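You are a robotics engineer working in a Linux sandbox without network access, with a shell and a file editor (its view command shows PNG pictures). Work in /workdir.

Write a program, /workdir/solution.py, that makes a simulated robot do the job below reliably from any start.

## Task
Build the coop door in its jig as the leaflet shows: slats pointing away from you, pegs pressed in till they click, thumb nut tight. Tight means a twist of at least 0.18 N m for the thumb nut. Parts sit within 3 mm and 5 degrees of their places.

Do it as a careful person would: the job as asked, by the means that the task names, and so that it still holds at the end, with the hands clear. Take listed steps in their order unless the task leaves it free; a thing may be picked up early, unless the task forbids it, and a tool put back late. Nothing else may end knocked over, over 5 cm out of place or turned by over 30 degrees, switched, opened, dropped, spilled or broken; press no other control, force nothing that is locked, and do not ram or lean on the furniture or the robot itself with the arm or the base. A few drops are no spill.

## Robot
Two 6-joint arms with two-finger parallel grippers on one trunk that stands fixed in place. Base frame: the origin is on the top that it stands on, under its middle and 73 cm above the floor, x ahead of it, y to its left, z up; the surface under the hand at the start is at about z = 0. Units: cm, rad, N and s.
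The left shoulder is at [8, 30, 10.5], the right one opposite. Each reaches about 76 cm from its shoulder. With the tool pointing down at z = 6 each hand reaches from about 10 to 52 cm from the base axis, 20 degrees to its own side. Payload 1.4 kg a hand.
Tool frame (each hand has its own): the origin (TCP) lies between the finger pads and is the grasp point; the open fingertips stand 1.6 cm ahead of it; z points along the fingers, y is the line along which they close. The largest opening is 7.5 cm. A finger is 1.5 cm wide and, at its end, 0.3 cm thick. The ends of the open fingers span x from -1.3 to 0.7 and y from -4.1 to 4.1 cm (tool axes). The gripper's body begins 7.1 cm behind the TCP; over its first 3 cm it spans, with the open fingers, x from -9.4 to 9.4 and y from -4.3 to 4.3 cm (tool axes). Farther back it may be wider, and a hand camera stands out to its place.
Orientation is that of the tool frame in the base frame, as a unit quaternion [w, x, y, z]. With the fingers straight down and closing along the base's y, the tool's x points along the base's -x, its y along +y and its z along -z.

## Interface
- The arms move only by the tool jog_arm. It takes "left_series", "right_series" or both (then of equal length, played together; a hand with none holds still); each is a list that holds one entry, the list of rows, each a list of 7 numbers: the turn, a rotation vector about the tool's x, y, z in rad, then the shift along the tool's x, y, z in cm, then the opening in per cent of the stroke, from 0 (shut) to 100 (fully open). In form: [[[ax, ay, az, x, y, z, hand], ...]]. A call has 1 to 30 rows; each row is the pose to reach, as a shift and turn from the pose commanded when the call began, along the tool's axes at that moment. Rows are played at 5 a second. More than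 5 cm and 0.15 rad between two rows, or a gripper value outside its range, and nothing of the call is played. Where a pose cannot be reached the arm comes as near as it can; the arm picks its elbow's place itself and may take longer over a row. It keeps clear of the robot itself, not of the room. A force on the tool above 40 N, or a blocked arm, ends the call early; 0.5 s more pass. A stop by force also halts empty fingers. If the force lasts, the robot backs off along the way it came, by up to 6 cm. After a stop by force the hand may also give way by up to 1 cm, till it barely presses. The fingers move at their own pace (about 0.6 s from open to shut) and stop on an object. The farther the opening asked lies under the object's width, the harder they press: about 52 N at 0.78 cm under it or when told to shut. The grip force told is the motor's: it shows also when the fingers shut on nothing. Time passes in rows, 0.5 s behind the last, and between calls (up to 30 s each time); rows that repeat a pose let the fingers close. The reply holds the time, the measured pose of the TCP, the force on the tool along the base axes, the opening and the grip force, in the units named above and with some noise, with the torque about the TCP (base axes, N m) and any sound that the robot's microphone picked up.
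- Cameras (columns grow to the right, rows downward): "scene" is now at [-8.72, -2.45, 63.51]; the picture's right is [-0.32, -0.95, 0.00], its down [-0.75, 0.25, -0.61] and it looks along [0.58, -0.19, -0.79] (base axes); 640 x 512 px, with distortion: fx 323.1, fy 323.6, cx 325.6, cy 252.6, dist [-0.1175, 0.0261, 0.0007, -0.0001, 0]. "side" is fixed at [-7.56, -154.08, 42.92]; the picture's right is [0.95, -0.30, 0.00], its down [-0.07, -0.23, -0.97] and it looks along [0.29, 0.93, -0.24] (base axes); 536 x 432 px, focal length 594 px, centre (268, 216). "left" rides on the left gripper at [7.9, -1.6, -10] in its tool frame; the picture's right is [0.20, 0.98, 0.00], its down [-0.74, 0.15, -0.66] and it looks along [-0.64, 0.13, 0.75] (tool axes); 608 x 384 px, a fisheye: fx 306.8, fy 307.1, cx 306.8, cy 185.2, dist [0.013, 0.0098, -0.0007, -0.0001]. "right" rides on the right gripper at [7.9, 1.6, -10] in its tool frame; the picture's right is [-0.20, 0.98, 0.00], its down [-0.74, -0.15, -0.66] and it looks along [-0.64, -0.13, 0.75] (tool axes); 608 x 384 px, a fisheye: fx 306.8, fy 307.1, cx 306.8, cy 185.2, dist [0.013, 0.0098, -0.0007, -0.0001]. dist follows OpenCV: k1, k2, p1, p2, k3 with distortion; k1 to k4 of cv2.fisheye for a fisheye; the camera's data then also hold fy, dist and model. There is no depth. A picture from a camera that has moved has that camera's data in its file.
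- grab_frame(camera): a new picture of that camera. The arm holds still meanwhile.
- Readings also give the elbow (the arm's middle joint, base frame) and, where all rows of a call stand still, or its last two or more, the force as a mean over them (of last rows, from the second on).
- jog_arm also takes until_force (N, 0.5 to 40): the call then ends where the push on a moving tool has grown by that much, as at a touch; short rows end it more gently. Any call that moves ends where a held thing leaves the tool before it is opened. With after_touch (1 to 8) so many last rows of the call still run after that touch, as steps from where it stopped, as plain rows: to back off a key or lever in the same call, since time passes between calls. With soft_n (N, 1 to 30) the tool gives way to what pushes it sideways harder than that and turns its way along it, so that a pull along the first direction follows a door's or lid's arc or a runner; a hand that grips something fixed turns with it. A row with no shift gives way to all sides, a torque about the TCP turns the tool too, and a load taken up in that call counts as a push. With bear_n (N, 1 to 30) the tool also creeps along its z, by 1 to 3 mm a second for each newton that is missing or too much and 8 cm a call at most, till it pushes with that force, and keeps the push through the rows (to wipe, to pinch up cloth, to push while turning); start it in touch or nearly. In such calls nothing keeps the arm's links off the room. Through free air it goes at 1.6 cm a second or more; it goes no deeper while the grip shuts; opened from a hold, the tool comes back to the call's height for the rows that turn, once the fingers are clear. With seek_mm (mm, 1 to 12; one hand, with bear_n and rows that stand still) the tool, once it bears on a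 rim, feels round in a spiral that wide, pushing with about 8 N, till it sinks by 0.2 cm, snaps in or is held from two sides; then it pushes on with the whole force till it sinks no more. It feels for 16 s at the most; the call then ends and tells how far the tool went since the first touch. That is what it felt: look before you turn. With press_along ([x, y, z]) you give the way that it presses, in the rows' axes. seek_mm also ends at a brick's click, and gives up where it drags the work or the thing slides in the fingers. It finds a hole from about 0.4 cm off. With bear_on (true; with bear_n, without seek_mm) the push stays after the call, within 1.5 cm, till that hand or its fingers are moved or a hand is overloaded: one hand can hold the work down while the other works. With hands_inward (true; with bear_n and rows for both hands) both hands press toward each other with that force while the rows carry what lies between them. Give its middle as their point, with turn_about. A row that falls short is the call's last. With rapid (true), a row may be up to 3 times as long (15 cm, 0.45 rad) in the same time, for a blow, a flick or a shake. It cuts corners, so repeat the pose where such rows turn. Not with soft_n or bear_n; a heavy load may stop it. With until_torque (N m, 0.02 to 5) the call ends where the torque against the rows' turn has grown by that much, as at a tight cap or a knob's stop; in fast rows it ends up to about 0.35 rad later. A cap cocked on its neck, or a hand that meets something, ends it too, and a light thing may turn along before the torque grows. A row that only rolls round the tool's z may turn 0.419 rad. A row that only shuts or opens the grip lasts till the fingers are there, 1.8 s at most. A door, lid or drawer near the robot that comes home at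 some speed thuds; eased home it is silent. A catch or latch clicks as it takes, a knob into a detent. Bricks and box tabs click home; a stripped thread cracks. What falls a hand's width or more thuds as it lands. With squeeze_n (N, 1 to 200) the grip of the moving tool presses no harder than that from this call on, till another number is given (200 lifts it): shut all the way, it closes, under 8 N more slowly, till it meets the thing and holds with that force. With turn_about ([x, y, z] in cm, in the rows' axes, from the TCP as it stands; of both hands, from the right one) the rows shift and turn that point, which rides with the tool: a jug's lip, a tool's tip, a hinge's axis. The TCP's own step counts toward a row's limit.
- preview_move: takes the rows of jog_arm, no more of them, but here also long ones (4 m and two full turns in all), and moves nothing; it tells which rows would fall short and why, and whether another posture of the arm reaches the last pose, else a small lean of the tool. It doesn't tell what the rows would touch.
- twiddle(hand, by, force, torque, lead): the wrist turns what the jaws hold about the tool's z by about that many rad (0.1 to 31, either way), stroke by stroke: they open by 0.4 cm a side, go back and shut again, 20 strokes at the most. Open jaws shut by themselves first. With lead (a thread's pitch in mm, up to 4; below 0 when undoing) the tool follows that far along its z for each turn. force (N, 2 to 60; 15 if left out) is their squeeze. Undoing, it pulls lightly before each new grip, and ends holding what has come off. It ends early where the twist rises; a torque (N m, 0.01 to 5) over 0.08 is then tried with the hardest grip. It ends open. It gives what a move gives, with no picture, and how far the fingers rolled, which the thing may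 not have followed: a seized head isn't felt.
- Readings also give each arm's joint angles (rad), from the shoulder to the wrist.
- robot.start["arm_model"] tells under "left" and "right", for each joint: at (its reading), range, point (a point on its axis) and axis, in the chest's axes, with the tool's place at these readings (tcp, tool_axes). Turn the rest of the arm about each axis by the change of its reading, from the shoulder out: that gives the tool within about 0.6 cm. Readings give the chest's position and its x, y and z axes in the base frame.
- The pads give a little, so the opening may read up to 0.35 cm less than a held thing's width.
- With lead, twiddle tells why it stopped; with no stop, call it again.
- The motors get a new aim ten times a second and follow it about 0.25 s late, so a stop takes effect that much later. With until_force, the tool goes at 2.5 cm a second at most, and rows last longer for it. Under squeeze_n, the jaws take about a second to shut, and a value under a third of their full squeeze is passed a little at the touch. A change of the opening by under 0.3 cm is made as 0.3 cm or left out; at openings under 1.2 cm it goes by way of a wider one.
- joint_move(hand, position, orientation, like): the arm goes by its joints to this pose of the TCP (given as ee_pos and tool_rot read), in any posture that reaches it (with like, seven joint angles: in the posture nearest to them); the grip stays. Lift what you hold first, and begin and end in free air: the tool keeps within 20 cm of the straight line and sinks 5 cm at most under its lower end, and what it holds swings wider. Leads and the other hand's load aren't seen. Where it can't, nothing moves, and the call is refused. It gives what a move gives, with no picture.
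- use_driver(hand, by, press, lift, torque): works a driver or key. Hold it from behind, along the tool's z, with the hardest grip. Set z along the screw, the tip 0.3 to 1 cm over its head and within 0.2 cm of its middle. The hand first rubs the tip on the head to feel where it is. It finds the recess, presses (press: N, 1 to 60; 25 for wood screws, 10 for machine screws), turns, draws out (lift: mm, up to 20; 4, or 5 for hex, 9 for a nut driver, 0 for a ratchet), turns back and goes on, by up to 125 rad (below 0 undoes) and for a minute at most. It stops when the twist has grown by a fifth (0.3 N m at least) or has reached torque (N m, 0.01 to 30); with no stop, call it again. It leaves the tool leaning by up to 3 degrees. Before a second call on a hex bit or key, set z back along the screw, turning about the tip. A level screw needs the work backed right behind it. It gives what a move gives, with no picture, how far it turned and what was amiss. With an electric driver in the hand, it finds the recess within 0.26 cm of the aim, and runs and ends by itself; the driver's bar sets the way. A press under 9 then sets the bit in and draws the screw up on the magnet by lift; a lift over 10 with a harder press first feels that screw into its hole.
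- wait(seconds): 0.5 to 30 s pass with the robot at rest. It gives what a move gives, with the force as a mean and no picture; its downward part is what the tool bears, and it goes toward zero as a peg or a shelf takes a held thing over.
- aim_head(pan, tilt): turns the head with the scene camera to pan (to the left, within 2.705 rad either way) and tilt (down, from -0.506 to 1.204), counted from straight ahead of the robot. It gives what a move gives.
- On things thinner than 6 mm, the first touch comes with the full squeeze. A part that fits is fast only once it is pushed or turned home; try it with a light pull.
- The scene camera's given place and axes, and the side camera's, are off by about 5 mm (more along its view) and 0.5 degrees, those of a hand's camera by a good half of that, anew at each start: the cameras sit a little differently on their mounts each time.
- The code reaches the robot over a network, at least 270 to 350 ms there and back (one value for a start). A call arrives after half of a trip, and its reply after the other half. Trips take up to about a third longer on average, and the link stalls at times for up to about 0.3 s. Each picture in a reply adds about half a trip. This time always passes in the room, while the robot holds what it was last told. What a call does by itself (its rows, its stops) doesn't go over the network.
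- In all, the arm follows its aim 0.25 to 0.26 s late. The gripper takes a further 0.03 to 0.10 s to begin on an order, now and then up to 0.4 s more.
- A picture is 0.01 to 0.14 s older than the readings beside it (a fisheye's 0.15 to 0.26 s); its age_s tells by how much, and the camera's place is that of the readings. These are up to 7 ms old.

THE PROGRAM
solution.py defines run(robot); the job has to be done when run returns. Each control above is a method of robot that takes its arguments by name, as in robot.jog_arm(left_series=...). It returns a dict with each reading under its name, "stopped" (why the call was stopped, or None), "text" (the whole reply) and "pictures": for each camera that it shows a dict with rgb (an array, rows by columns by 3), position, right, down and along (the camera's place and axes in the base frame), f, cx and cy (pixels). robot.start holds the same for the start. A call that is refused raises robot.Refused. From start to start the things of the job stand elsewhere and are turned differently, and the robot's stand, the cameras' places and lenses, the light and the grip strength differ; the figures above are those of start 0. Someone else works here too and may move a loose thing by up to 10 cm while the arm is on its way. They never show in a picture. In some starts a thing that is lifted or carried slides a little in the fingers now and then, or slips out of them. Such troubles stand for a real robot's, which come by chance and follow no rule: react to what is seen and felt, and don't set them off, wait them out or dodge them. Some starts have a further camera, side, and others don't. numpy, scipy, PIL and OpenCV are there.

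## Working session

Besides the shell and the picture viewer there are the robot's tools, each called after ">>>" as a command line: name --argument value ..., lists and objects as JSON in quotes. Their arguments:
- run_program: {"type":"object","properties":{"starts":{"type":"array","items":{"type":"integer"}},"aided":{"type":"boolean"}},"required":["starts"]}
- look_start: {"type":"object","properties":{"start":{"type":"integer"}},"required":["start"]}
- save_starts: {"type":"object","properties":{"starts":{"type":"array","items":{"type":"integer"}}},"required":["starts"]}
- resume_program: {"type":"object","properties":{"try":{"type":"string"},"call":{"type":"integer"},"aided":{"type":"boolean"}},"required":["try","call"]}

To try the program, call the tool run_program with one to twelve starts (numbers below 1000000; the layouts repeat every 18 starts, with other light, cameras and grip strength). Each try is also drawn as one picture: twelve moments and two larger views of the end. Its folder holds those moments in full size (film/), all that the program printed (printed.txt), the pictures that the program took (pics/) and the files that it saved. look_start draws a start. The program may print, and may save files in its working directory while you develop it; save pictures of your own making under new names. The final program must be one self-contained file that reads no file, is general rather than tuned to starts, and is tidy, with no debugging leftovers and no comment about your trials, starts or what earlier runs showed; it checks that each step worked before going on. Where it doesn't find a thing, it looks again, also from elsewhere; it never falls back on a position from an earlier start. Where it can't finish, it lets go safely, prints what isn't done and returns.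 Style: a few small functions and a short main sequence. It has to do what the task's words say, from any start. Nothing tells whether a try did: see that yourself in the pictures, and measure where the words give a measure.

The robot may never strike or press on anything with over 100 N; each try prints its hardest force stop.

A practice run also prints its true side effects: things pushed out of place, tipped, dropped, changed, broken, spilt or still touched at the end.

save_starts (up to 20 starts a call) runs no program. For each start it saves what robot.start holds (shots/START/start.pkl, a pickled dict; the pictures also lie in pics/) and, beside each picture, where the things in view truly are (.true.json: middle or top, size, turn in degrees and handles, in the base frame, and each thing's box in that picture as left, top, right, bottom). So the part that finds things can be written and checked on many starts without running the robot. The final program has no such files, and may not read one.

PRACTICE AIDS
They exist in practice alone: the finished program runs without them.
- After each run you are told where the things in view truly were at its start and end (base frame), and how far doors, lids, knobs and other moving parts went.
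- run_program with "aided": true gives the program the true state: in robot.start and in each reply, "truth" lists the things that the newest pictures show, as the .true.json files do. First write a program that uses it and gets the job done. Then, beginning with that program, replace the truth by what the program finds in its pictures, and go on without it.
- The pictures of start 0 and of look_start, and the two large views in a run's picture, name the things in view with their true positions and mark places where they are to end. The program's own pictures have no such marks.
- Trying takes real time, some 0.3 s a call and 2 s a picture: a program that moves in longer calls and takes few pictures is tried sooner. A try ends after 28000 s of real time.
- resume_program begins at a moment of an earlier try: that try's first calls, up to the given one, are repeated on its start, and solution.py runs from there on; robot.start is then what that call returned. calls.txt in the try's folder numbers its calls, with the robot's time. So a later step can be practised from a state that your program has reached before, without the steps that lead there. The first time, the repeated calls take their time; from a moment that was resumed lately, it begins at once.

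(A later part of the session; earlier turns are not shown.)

View /workdir/tmp/m0.png

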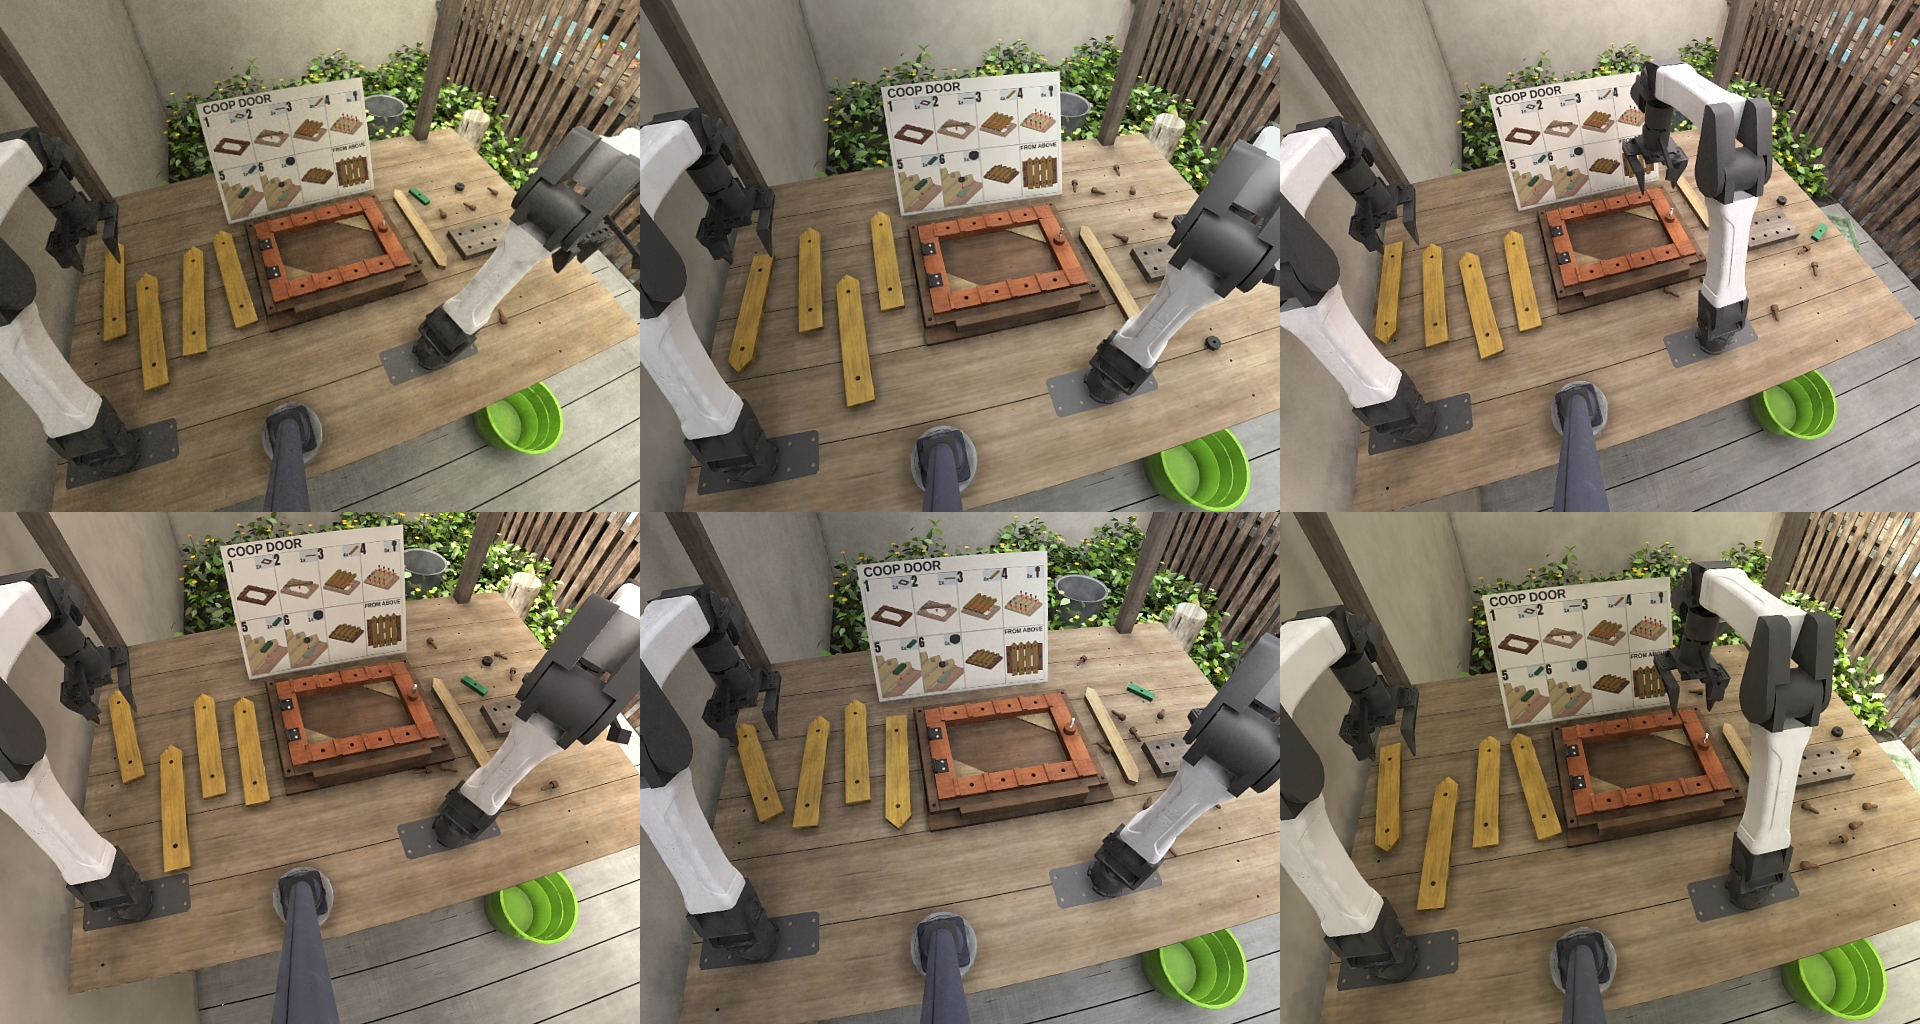

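View /workdir/tmp/m1.png

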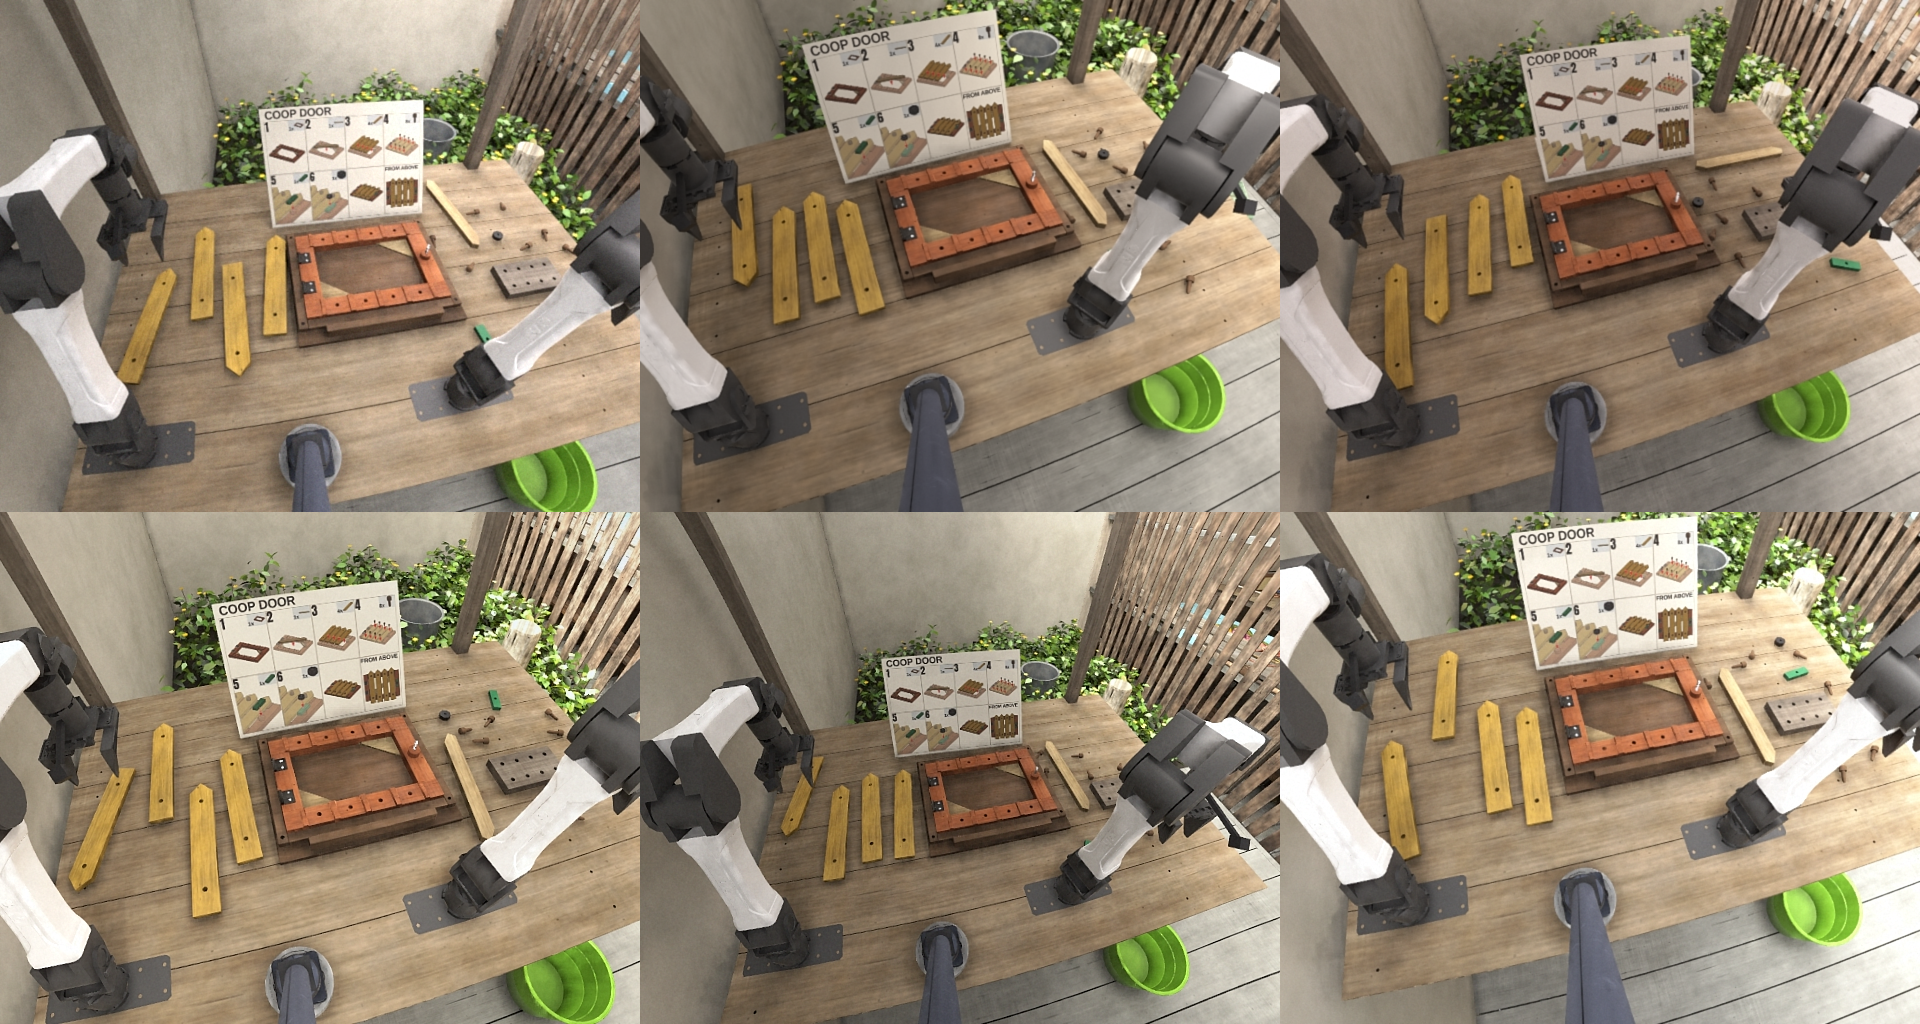

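View /workdir/tmp/m2.png

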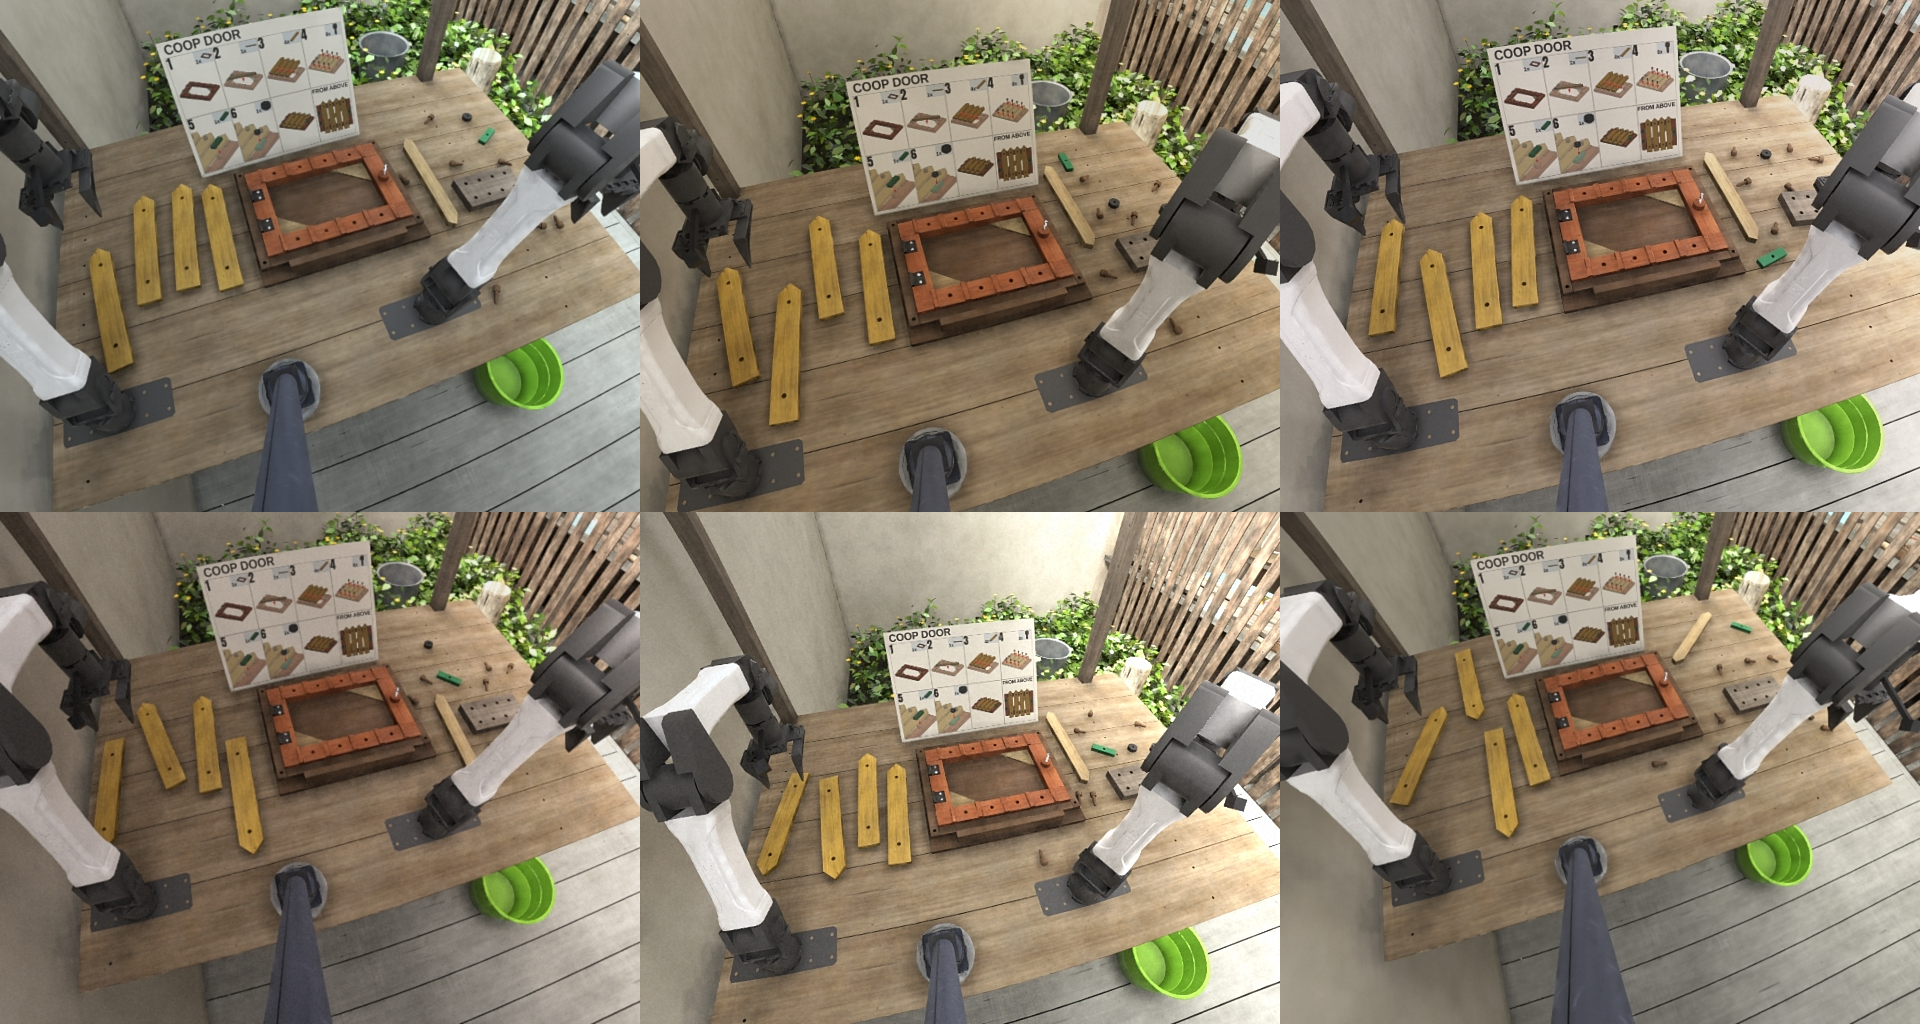

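>>> look_start --start 2

```text
t: 0.0
left_ee_pos: [39.91, 29.63, 13.04]
left_tool_rot: [0.004, -0.004, 1.0, -0.004]
left_wrist_force: [-1.3, -0.5, 0.0]
left_ft_torque: [-0.03, -0.02, -0.01]
left_gripper_width: 7.51
left_grasp_force: 0.0
left_joint angles: [0.005, 0.433, 0.0, 1.274, 1.428, 1.562, 0.014]
left_elbow: [19.1, 29.9, 34.51]
right_ee_pos: [39.92, -29.73, 13.06]
right_tool_rot: [0.003, 0.004, 1.0, 0.004]
right_wrist_force: [-0.5, -0.1, -0.1]
right_ft_torque: [-0.03, -0.02, 0.0]
right_gripper_width: 7.51
right_grasp_force: 0.1
right_joint angles: [0.003, 0.435, 0.0, 1.271, 1.431, 1.564, 0.012]
right_elbow: [19.11, -30.0, 34.5]
chest position: [0.01, -0.02, 10.5]
chest axes: [[1.0, 0.0, 0.0], [0.0, 1.0, 0.0], [0.0, 0.0, 1.0]]
head pan, tilt: [-0.286, 0.948]
pictures: runs/002_start2/pics/000_scene.png, runs/002_start2/pics/000_right.png, runs/002_start2/pics/000_left.png, runs/002_start2/pics/000_side.png
```

View /workdir/runs/002_start2/pics/000_scene.png

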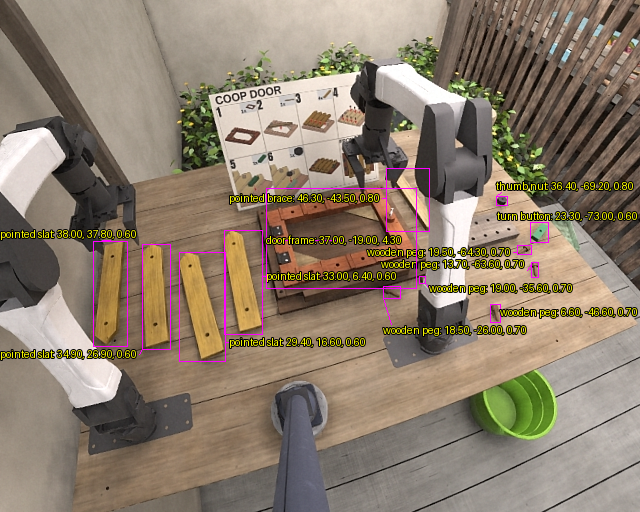

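View /workdir/shots/2/pics/000_right.png

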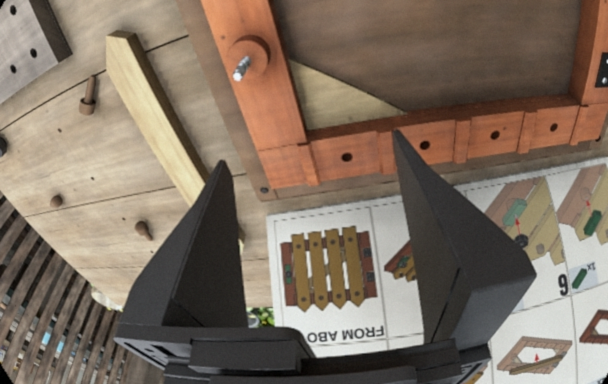

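```bash
cd /workdir; ls -R runs; python3 -c "
import json,glob
for s in range(18):
    names={}
    for f in glob.glob(f'shots/{s}/pics/*.true.json'):
        for th in json.load(open(f))['things']:
            if th['name'] not in ('wooden peg','pointed slat','pointed brace','turn button','thumb nut'):
                names[th['name']]={k:v for k,v in th.items() if k not in('box','name')}
    print(s,names)
"
```

```text
runs:
002_start2

runs/002_start2:
pics

runs/002_start2/pics:
000_left.json
000_left.png
000_right.json
000_right.png
000_scene.json
000_scene.png
000_side.json
000_side.png
0 {'peg block': {'centre': [28.0, -57.5, 1.1], 'size': [16.0, 8.5, 2.2], 'yaw': -90.0, 'tilt': 0, 'foot_top_z': [0.0, 2.2]}}
1 {'peg block': {'centre': [28.0, -57.5, 1.1], 'size': [16.0, 8.5, 2.2], 'yaw': -90.0, 'tilt': 0, 'foot_top_z': [0.0, 2.2]}}
2 {'door frame': {'centre': [37.0, -19.0, 4.3], 'size': [32.0, 23.0, 6.2], 'yaw': -90.0, 'tilt': 0, 'foot_top_z': [1.2, 7.4]}}
3 {'peg block': {'centre': [28.0, -57.5, 1.1], 'size': [16.0, 8.5, 2.2], 'yaw': -90.0, 'tilt': 0, 'foot_top_z': [0.0, 2.2]}}
4 {'peg block': {'centre': [28.0, -57.5, 1.1], 'size': [16.0, 8.5, 2.2], 'yaw': -90.0, 'tilt': 0, 'foot_top_z': [0.0, 2.2]}}
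5 {'door frame': {'centre': [37.0, -19.0, 4.3], 'size': [32.0, 23.0, 6.2], 'yaw': -90.0, 'tilt': 0, 'foot_top_z': [1.2, 7.4]}}
6 {'peg block': {'centre': [28.0, -57.5, 1.1], 'size': [16.0, 8.5, 2.2], 'yaw': -90.0, 'tilt': 0, 'foot_top_z': [0.0, 2.2]}}
7 {'peg block': {'centre': [28.0, -57.5, 1.1], 'size': [16.0, 8.5, 2.2], 'yaw': -90.0, 'tilt': 0, 'foot_top_z': [0.0, 2.2]}}
8 {'peg block': {'centre': [28.0, -57.5, 1.1], 'size': [16.0, 8.5, 2.2], 'yaw': -90.0, 'tilt': 0, 'foot_top_z': [0.0, 2.2]}}
9 {'peg block': {'centre': [28.0, -57.5, 1.1], 'size': [16.0, 8.5, 2.2], 'yaw': -90.0, 'tilt': 0, 'foot_top_z': [0.0, 2.2]}}
10 {'peg block': {'centre': [28.0, -57.5, 1.1], 'size': [16.0, 8.5, 2.2], 'yaw': -90.0, 'tilt': 0, 'foot_top_z': [0.0, 2.2]}}
11 {'peg block': {'centre': [28.0, -57.5, 1.1], 'size': [16.0, 8.5, 2.2], 'yaw': -90.0, 'tilt': 0, 'foot_top_z': [0.0, 2.2]}}
12 {'peg block': {'centre': [28.0, -57.5, 1.1], 'size': [16.0, 8.5, 2.2], 'yaw': -90.0, 'tilt': 0, 'foot_top_z': [0.0, 2.2]}}
13 {'peg block': {'centre': [28.0, -57.5, 1.1], 'size': [16.0, 8.5, 2.2], 'yaw': -90.0, 'tilt': 0, 'foot_top_z': [0.0, 2.2]}}
14 {'peg block': {'centre': [32.6, -61.9, 1.1], 'size': [16.0, 8.5, 2.2], 'yaw': -95.0, 'tilt': 0, 'foot_top_z': [0.0, 2.2]}}
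15 {'peg block': {'centre': [28.0, -57.5, 1.1], 'size': [16.0, 8.5, 2.2], 'yaw': -90.0, 'tilt': 0, 'foot_top_z': [0.0, 2.2]}}
16 {'peg block': {'centre': [28.0, -57.5, 1.1], 'size': [16.0, 8.5, 2.2], 'yaw': -90.0, 'tilt': 0, 'foot_top_z': [0.0, 2.2]}}
17 {'peg block': {'centre': [28.0, -57.5, 1.1], 'size': [16.0, 8.5, 2.2], 'yaw': -90.0, 'tilt': 0, 'foot_top_z': [0.0, 2.2]}}
```

```bash
mkdir -p /workdir/dev && cd /workdir && cat > dev/kin0.py <<'EOF'
import numpy as np, pickle, time
from scipy.spatial.transform import Rotation as Rot

def quat_R(q): return Rot.from_quat([q[1],q[2],q[3],q[0]]).as_matrix()
def R_quat(R):
    x,y,z,w=Rot.from_matrix(R).as_quat(); return [w,x,y,z]
def rv(v): return Rot.from_rotvec(v).as_matrix()
def logR(R): return Rot.from_matrix(R).as_rotvec()
def T(R,p):
    M=np.eye(4); M[:3,:3]=R; M[:3,3]=p; return M
DOWN=np.diag([-1.,1.,-1.])
def tool(p,yaw=0.,tilt=0.,side=0.):
    """yaw about base z (deg); tilt>0: fingers point ahead (away from camera side)"""
    return T(rv([0,0,np.radians(yaw)])@rv([0,-np.radians(tilt),0])@rv([np.radians(side),0,0])@DOWN,p)
J=[0,1,3,4,5,6]
class Kin:
    def __init__(s,start,side):
        m=start['arm_model'][side]
        s.at=np.array(m['at'])[J]; s.rng=np.array(m['range'])[J]
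        c=np.array(start['chest position'])
        s.pt=np.array(m['point'])[J]+c; s.ax=np.array(m['axis'])[J]; s.ax/=np.linalg.norm(s.ax,axis=1)[:,None]
        u,_,vt=np.linalg.svd(np.array(m['tool_axes']).T)
        s.T0=T(u@vt,np.array(m['tcp'])+c)
    def fk(s,q,full=False):
        M=np.eye(4); P=[];A=[]
        for i in range(6):
            P.append(M[:3,:3]@s.pt[i]+M[:3,3]); A.append(M[:3,:3]@s.ax[i])
            R=rv(s.ax[i]*(q[i]-s.at[i])); M=M@T(R,s.pt[i]-R@s.pt[i])
        M=M@s.T0
        if not full: return M
        P=np.array(P);A=np.array(A)
        return M,np.vstack([np.cross(A,M[:3,3]-P).T,A.T]),P,A
    def ik(s,G,q,n=40):
        q=np.array(q,float); w=np.array([1,1,1,20,20,20.])
        for _ in range(n):
            M,Jc,_,_=s.fk(q,True)
            e=np.r_[G[:3,3]-M[:3,3],logR(G[:3,:3]@M[:3,:3].T)]*w
            if np.abs(e).max()<1e-4: break
            A=Jc*w[:,None]
            d=np.linalg.solve(A.T@A+0.3*np.eye(6),A.T@e)
            q=np.clip(q+d*min(1,0.4/np.abs(d).max()),s.rng[:,0],s.rng[:,1])
        return q,np.linalg.norm(e)
EOF
cat > dev/x1.py <<'EOF'
LOG=[]
class Bot:
    def __init__(s,robot):
        s.r=robot; s.last=robot.start; s.cmd={}; s.open={'left':100,'right':100}
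        for h in('left','right'): s.cmd[h]=s.pose(h)
    def pose(s,h): return T(quat_R(s.last[h+'_tool_rot']),s.last[h+'_ee_pos'])
    def q(s,h): return np.array(s.last[h+'_joint angles'])[J]
    def call(s,name,**k):
        t=time.time(); r=getattr(s.r,name)(**k)
        if 'right_ee_pos' in r: s.last=r
        LOG.append(dict(name=name,args=k,reply=r,cmd={h:s.cmd[h].copy() for h in s.cmd}))
        print(len(LOG),name,'t',r.get('t'),'real %.1f'%(time.time()-t),'stopped',r.get('stopped'),list(r.get('pictures',{})))
        return r
    def go(s,h,G,op=None,step=3.,hold=1,**k):
        if op is not None: s.open[h]=op
        D=np.linalg.inv(s.cmd[h])@G; w=logR(D[:3,:3]); p=D[:3,3]
        n=int(max(1,np.ceil(np.linalg.norm(p)/step),np.ceil(np.linalg.norm(w)/.12)))
        rows=[[*(w*i/n),*(p*i/n),s.open[h]] for i in list(range(1,n+1))+[n]*hold]
        s.cmd[h]=G
        r=s.call('jog_arm',**{h+'_series':[[list(map(float,x)) for x in rows]]},**k)
        M=s.pose(h); print('   err',np.round(M[:3,3]-G[:3,3],2),np.round(np.degrees(logR(M[:3,:3]@G[:3,:3].T)),2),'q',s.q(h),'F',r[h+'_wrist_force'])
        return r
    def save(s): pickle.dump(dict(start=s.r.start,log=LOG),open('log.pkl','wb'))
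def run(robot):
    b=Bot(robot)
    print([x for x in dir(robot) if not x.startswith('_')])
    r=b.go('right',tool([30,-30,20]))
    print(r['text'])
    r=b.call('grab_frame',camera='right'); print(r['text'], list(r))
    for p,yaw,tilt in [([30,-19,20],0,0),([35,-19,14],0,0),([28,-19,12],0,0),([40,-19,14],0,10),([35,-25,14],60,0),([37,-25,14],90,0),([33,-15,14],-50,0),([28,-19,14],0,-20),([25,-19,14],0,35)]:
        b.go('right',tool(p,yaw,tilt)); b.call('grab_frame',camera='right')
    b.go('right',tool([30,-8,16],0,0))
    b.go('left',tool([30,22,22],-70,25))
    b.call('grab_frame',camera='left')
    b.call('grab_frame',camera='side')
    b.call('grab_frame',camera='scene')
    b.go('right',tool([30,-8,16],0,0),op=0,hold=4)
    b.call('grab_frame',camera='left')
    b.call('grab_frame',camera='right')
    b.save()
EOF
cat dev/kin0.py dev/x1.py > solution.py
python3 - <<'EOF'
import sys; sys.path.insert(0,'/workdir/dev')
from kin0 import *
st=pickle.load(open('/workdir/shots/2/start.pkl','rb'))
K=Kin(st,'right'); L=Kin(st,'left')
print(K.pt,K.ax,K.T0)
for p,yaw,tilt in [([30,-19,20],0,0),([35,-19,14],0,0),([28,-19,12],0,0),([40,-19,14],0,10),([35,-25,14],60,0),([37,-25,14],90,0),([33,-15,14],-50,0),([28,-19,14],0,-20),([25,-19,14],0,35),([30,-8,16],0,0)]:
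    print(p,yaw,tilt,K.ik(tool(p,yaw,tilt),K.at))
print(L.ik(tool([30,22,22],-70,25),L.at))
EOF
```

```text
[[  6.01 -30.02   6.41]
 [  8.01 -30.01  10.5 ]
 [ 19.12 -29.97  34.45]
 [ 44.2  -29.89  37.12]
 [ 48.19 -29.88  29.74]
 [ 44.26 -29.87  26.19]] [[ 0.          0.          1.        ]
 [-0.00339998  0.99999422  0.        ]
 [-0.00339998  0.99999422  0.        ]
 [-0.00339998  0.99999422  0.        ]
 [-0.99997854 -0.00339993 -0.00559988]
 [ 0.00559978  0.00679974 -0.9999612 ]] [[-9.99945872e-01  8.78149744e-03  5.58020994e-03  3.99300000e+01]
 [ 8.81951705e-03  9.99937812e-01  6.82560838e-03 -2.97400000e+01]
 [-5.51992385e-03  6.87445368e-03 -9.99961135e-01  1.30700000e+01]
 [ 0.00000000e+00  0.00000000e+00  0.00000000e+00  1.00000000e+00]]
[30, -19, 20] 0 0 (array([0.37021927, 0.16832138, 1.33571982, 1.53589   , 1.57079655,
       0.37030061]), np.float64(3.2046466506759725))
[35, -19, 14] 0 0 (array([0.31874107, 0.30999761, 1.40639828, 1.42522631, 1.57080132,
       0.31882123]), np.float64(2.4327570099822012e-06))
[28, -19, 12] 0 0 (array([0.3955322 , 0.05272893, 1.79157835, 1.29731586, 1.57080265,
       0.3956129 ]), np.float64(5.6553432881507514e-05))
[40, -19, 14] 0 10 (array([0.30145727, 0.34172021, 1.3476479 , 1.28544667, 1.62239547,
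       0.29722394]), np.float64(1.8522219284695395e-06))
[35, -25, 14] 60 0 (array([ 0.27597494,  0.20020028,  1.54528887,  1.39611164,  1.57077532,
       -0.77114248]), np.float64(3.7067195973968682e-06))
[37, -25, 14] 90 0 (array([ 0.29521859,  0.19914953,  1.54655859,  1.39589435,  1.57075972,
       -1.27549723]), np.float64(1.765429051788505e-05))
[33, -15, 14] -50 0 (array([0.37237698, 0.18431257, 1.56436261, 1.39297535, 1.57079767,
       1.24512188]), np.float64(1.4626920207845582e-05))
[28, -19, 14] 0 -20 (array([0.33344725, 0.34483079, 1.46879951, 1.53589   , 1.45858809,
       0.31476242]), np.float64(3.864567758382235))
[25, -19, 14] 0 35 (array([ 0.70089404, -0.53208758,  2.20723655,  0.97514556,  1.94974242,
        0.60489041]), np.float64(2.863501844722396e-06))
[30, -8, 16] 0 0 (array([0.65963841, 0.35438938, 1.2665509 , 1.52069276, 1.57080314,
       0.65971858]), np.float64(2.4182807581554806e-06))
(array([ 0.21937664, -0.1393016 ,  1.56566194,  1.46929598,  1.20670856,
       -0.95681654]), np.float64(4.150133245118306e-06))
```

```bash
cd /workdir && sed -i 's/tool(\[30,-30,20\])/tool([30,-30,15])/; s/(\[30,-19,20\],0,0)/([30,-19,15],0,0)/; s/(\[28,-19,14\],0,-20)/([26,-19,9],0,-15)/' dev/x1.py && cat dev/kin0.py dev/x1.py > solution.py
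```

```text
(no output)
```

>>> run_program --starts '[2]' --aided true

```text
start 2: the program ran to its end; ended at 41 s after 28 calls; force stops 0; side effects: none; picture: runs/003_start2/film.png
truly, at the start (base frame, cm): pointed brace middle [46.3, -43.5, 0.8], turned 2.0 degrees; pointed slat middle [33.0, 6.4, 0.6], turned -88.0 degrees; pointed slat middle [29.4, 16.6, 0.6], turned -82.0 degrees; pointed slat middle [38.0, 37.8, 0.6], turned 91.0 degrees; pointed slat middle [34.9, 26.9, 0.6], turned -86.0 degrees; turn button middle [23.3, -73.0, 0.6], turned -154.0 degrees; wooden peg middle [54.8, -54.5, 0.7], turned -14.0 degrees; wooden peg middle [19.0, -35.6, 0.7], turned -105.0 degrees; wooden peg middle [13.7, -63.6, 0.7], turned 152.0 degrees; wooden peg middle [19.5, -64.3, 0.7], turned 101.0 degrees; wooden peg middle [47.3, -66.8, 0.7], turned -73.0 degrees; wooden peg middle [18.5, -26.0, 0.7], turned -134.0 degrees; wooden peg middle [6.6, -46.6, 0.7], turned 166.0 degrees; wooden peg middle [36.3, -49.5, 0.7], turned 138.0 degrees; thumb nut middle [36.4, -69.2, 0.8], turned -76.0 degrees; door frame middle [37.0, -19.0, 4.3], turned -90.0 degrees
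truly, at the end (base frame, cm): pointed brace middle [46.3, -43.5, 0.8], turned 2.0 degrees; pointed slat middle [33.0, 6.4, 0.6], turned -88.0 degrees; pointed slat middle [29.4, 16.6, 0.6], turned -82.0 degrees; pointed slat middle [38.0, 37.8, 0.6], turned 91.0 degrees; pointed slat middle [34.9, 26.9, 0.6], turned -86.0 degrees; turn button middle [23.3, -73.0, 0.6], turned -154.0 degrees; wooden peg middle [54.8, -54.5, 0.7], turned -14.0 degrees; wooden peg middle [19.0, -35.6, 0.7], turned -105.0 degrees; wooden peg middle [13.7, -63.6, 0.7], turned 152.0 degrees; wooden peg middle [19.5, -64.3, 0.7], turned 101.0 degrees; wooden peg middle [47.3, -66.8, 0.7], turned -73.0 degrees; wooden peg middle [18.5, -26.0, 0.7], turned -134.0 degrees; wooden peg middle [6.6, -46.6, 0.7], turned 166.0 degrees; wooden peg middle [36.3, -49.5, 0.7], turned 138.0 degrees; thumb nut middle [36.4, -69.2, 0.8], turned -76.0 degrees; door frame middle [37.0, -19.0, 4.3], turned -90.0 degrees
   err [0.04 0.16 0.05] [ 0.23 -0.23  0.46] q [0.374 0.126 1.59  1.421 1.569 0.365] F [-5.0, -1.3, -2.9]
4 grab_frame t None real 0.7 stopped None ['right']
5 jog_arm t 6.2 real 0.7 stopped None []
   err [0.03 0.04 0.05] [ 0.11 -0.11 -0.57] q [0.318 0.309 1.405 1.424 1.569 0.328] F [-5.8, -1.5, -2.4]
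6 grab_frame t None real 0.9 stopped None ['right']
7 jog_arm t 8.4 real 0.8 stopped None []
   err [-0.14 -0.04 -0.01] [-0.23  0.57  0.46] q [0.396 0.058 1.789 1.307 1.569 0.389] F [4.3, 1.3, 2.1]
8 grab_frame t None real 0.7 stopped None ['right']
9 jog_arm t 11.0 real 0.9 stopped None []
   err [-0.19  0.01  0.04] [ 0.39  0.02 -0.54] q [0.3   0.332 1.36  1.283 1.618 0.305] F [-5.8, -2.0, -3.0]
10 grab_frame t None real 0.8 stopped None ['right']
11 jog_arm t 14.5 real 1.4 stopped None []
   err [ 0.03 -0.04 -0.06] [-0.04 -0.16 -0.77] q [ 0.274  0.201  1.546  1.391  1.574 -0.759] F [4.2, 2.0, 0.9]
12 grab_frame t None real 0.7 stopped None ['right']
13 jog_arm t 17.1 real 0.9 stopped None []
   err [ 0.02 -0.01  0.05] [-0.08 -0.08 -0.89] q [ 0.295  0.202  1.541  1.398  1.574 -1.26 ] F [-4.8, -2.4, -3.0]
14 grab_frame t None real 0.9 stopped None ['right']
15 jog_arm t 22.9 real 2.2 stopped None []
   err [-0.1  -0.06 -0.05] [-0.21  0.35  0.56] q [0.372 0.188 1.562 1.398 1.571 1.232] F [5.0, 1.5, 2.4]
16 grab_frame t None real 1.6 stopped None ['right']
17 jog_arm t 26.1 real 1.2 stopped None []
   err [-0.04 -0.08  0.2 ] [-0.57  0.06 -0.85] q [0.367 0.215 1.796 1.379 1.484 0.372] F [0.4, -0.4, 2.0]
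18 grab_frame t None real 0.8 stopped None ['right']
19 jog_arm t 29.3 real 1.1 stopped None []
   err [-0.29  0.1  -0.14] [-0.28  1.03  0.51] q [ 0.705 -0.525  2.203  0.988  1.941  0.604] F [1.8, 0.6, 3.2]
20 grab_frame t None real 0.9 stopped None ['right']
21 jog_arm t 32.3 real 1.0 stopped None []
   err [ 0.11 -0.08  0.07] [-0.11 -0.69  0.46] q [0.66  0.347 1.271 1.513 1.58  0.653] F [-6.0, -4.1, -2.5]
22 jog_arm t 35.6 real 1.3 stopped None []
   err [ 0.26  0.26 -0.15] [0.24 0.03 1.04] q [ 0.211 -0.136  1.569  1.459  1.213 -0.948] F [0.7, -0.6, -0.8]
23 grab_frame t None real 1.1 stopped None ['left']
24 grab_frame t None real 0.5 stopped None ['side']
25 grab_frame t None real 0.7 stopped None ['scene']
26 jog_arm t 39.6 real 1.0 stopped None []
   err [ 0.1  -0.13  0.07] [-0.23 -0.34  0.11] q [0.658 0.351 1.265 1.52  1.578 0.656] F [-4.3, -2.2, -1.7]
27 grab_frame t None real 0.7 stopped None ['left']
28 grab_frame t None real 0.7 stopped None ['right']
```

```bash
cd /workdir; ls runs/003_start2 runs/003_start2/pics; head -50 runs/003_start2/printed.txt; cat runs/003_start2/calls.txt | cut -c1-200 | head
```

```text
runs/003_start2:
calls.txt
film
film.png
log.pkl
pics
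printed.txt
solution.py

runs/003_start2/pics:
000_left.json
000_left.png
000_right.json
000_right.png
000_scene.json
000_scene.png
000_side.json
000_side.png
002_right.json
002_right.png
004_right.json
004_right.png
007_right.json
007_right.png
009_right.json
009_right.png
011_right.json
011_right.png
014_right.json
014_right.png
017_right.json
017_right.png
020_right.json
020_right.png
022_right.json
022_right.png
025_right.json
025_right.png
029_left.json
029_left.png
030_side.json
030_side.png
031_scene.json
031_scene.png
033_left.json
033_left.png
034_right.json
034_right.png
['Refused', 'start']
1 jog_arm t 1.7 real 0.8 stopped None []
   err [ 0.14  0.1  -0.19] [ 0.23  0.   -0.46] q [0.    0.052 1.679 1.408 1.567 0.009] F [4.2, 0.9, 1.8]
t: 1.7
left_ee_pos: [39.91, 29.61, 13.05]
left_tool_rot: [0.004, -0.004, 1.0, -0.004]
left_wrist_force: [0.1, 1.0, -0.1]
left_ft_torque: [0.01, -0.02, 0.02]
left_gripper_width: 7.51
left_grasp_force: 0.1
left_joint angles: [0.005, 0.433, 0.0, 1.274, 1.428, 1.562, 0.014]
left_elbow: [19.1, 29.9, 34.51]
right_ee_pos: [30.14, -29.9, 14.81]
right_tool_rot: [0.0, 0.004, 1.0, 0.002]
right_wrist_force: [4.2, 0.9, 1.8]
right_ft_torque: [0.04, -0.02, -0.02]
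right_gripper_width: 7.51
right_grasp_force: 0.0
right_joint angles: [0.0, 0.052, 0.0, 1.679, 1.408, 1.567, 0.009]
right_elbow: [9.38, -30.01, 36.91]
right joints allow a turn about the tool's z of: [2.094, -2.094]
chest position: [0.01, -0.02, 10.5]
chest axes: [[1.0, 0.0, 0.0], [0.0, 1.0, 0.0], [0.0, 0.0, 1.0]]
head pan, tilt: [-0.286, 0.948]
2 grab_frame t None real 0.8 stopped None ['right']
taken ['stopped', 'text', 'taken', 'truth', 'pictures']
3 jog_arm t 4.2 real 0.9 stopped None []
   err [0.04 0.16 0.05] [ 0.23 -0.23  0.46] q [0.374 0.126 1.59  1.421 1.569 0.365] F [-5.0, -1.3, -2.9]
4 grab_frame t None real 0.7 stopped None ['right']
5 jog_arm t 6.2 real 0.7 stopped None []
   err [0.03 0.04 0.05] [ 0.11 -0.11 -0.57] q [0.318 0.309 1.405 1.424 1.569 0.328] F [-5.8, -1.5, -2.4]
6 grab_frame t None real 0.9 stopped None ['right']
7 jog_arm t 8.4 real 0.8 stopped None []
   err [-0.14 -0.04 -0.01] [-0.23  0.57  0.46] q [0.396 0.058 1.789 1.307 1.569 0.389] F [4.3, 1.3, 2.1]
8 grab_frame t None real 0.7 stopped None ['right']
9 jog_arm t 11.0 real 0.9 stopped None []
   err [-0.19  0.01  0.04] [ 0.39  0.02 -0.54] q [0.3   0.332 1.36  1.283 1.618 0.305] F [-5.8, -2.0, -3.0]
10 grab_frame t None real 0.8 stopped None ['right']
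11 jog_arm t 14.5 real 1.4 stopped None []
   err [ 0.03 -0.04 -0.06] [-0.04 -0.16 -0.77] q [ 0.274  0.201  1.546  1.391  1.574 -0.759] F [4.2, 2.0, 0.9]
12 grab_frame t None real 0.7 stopped None ['right']
13 jog_arm t 17.1 real 0.9 stopped None []
   err [ 0.02 -0.01  0.05] [-0.08 -0.08 -0.89] q [ 0.295  0.202  1.541  1.398  1.574 -1.26 ] F [-4.8, -2.4, -3.0]
14 grab_frame t None real 0.9 stopped None ['right']
15 jog_arm t 22.9 real 2.2 stopped None []
   err [-0.1  -0.06 -0.05] [-0.21  0.35  0.56] q [0.372 0.188 1.562 1.398 1.571 1.232] F [5.0, 1.5, 2.4]
16 grab_frame t None real 1.6 stopped None ['right']
17 jog_arm t 26.1 real 1.2 stopped None []
   err [-0.04 -0.08  0.2 ] [-0.57  0.06 -0.85] q [0.367 0.215 1.796 1.379 1.484 0.372] F [0.4, -0.4, 2.0]
18 grab_frame t None real 0.8 stopped None ['right']
1 1.7 s jog_arm
2 2.1 s grab_frame
3 4.2 s jog_arm
4 4.6 s grab_frame
5 6.2 s jog_arm
6 6.6 s grab_frame
7 8.4 s jog_arm
8 8.7 s grab_frame
9 11.0 s jog_arm
10 11.4 s grab_frame
```

```bash
cd /workdir; cat > dev/mont.py <<'EOF'
import sys
from PIL import Image, ImageDraw
out,cols,scale=sys.argv[1],int(sys.argv[2]),float(sys.argv[3]); fs=sys.argv[4:]
ims=[Image.open(f).convert('RGB') for f in fs]
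w=int(max(i.width for i in ims)*scale); h=int(max(i.height for i in ims)*scale)
W=Image.new('RGB',(w*cols,h*((len(ims)+cols-1)//cols)))
for k,(f,i) in enumerate(zip(fs,ims)):
    i=i.resize((int(i.width*scale),int(i.height*scale)),Image.LANCZOS)
    ImageDraw.Draw(i).text((3,3),f.split('/')[-1],fill=(255,255,0))
    W.paste(i,((k%cols)*w,(k//cols)*h))
W.save(out)
EOF
P=runs/003_start2/pics; python3 dev/mont.py tmp/a.png 3 1 $P/00[479]_right.png $P/01[147]_right.png $P/02[025]_right.png;  python3 dev/mont.py tmp/b.png 2 1.5 $P/029_left.png $P/033_left.png $P/030_side.png $P/034_right.png
```

```text
(no output)
```

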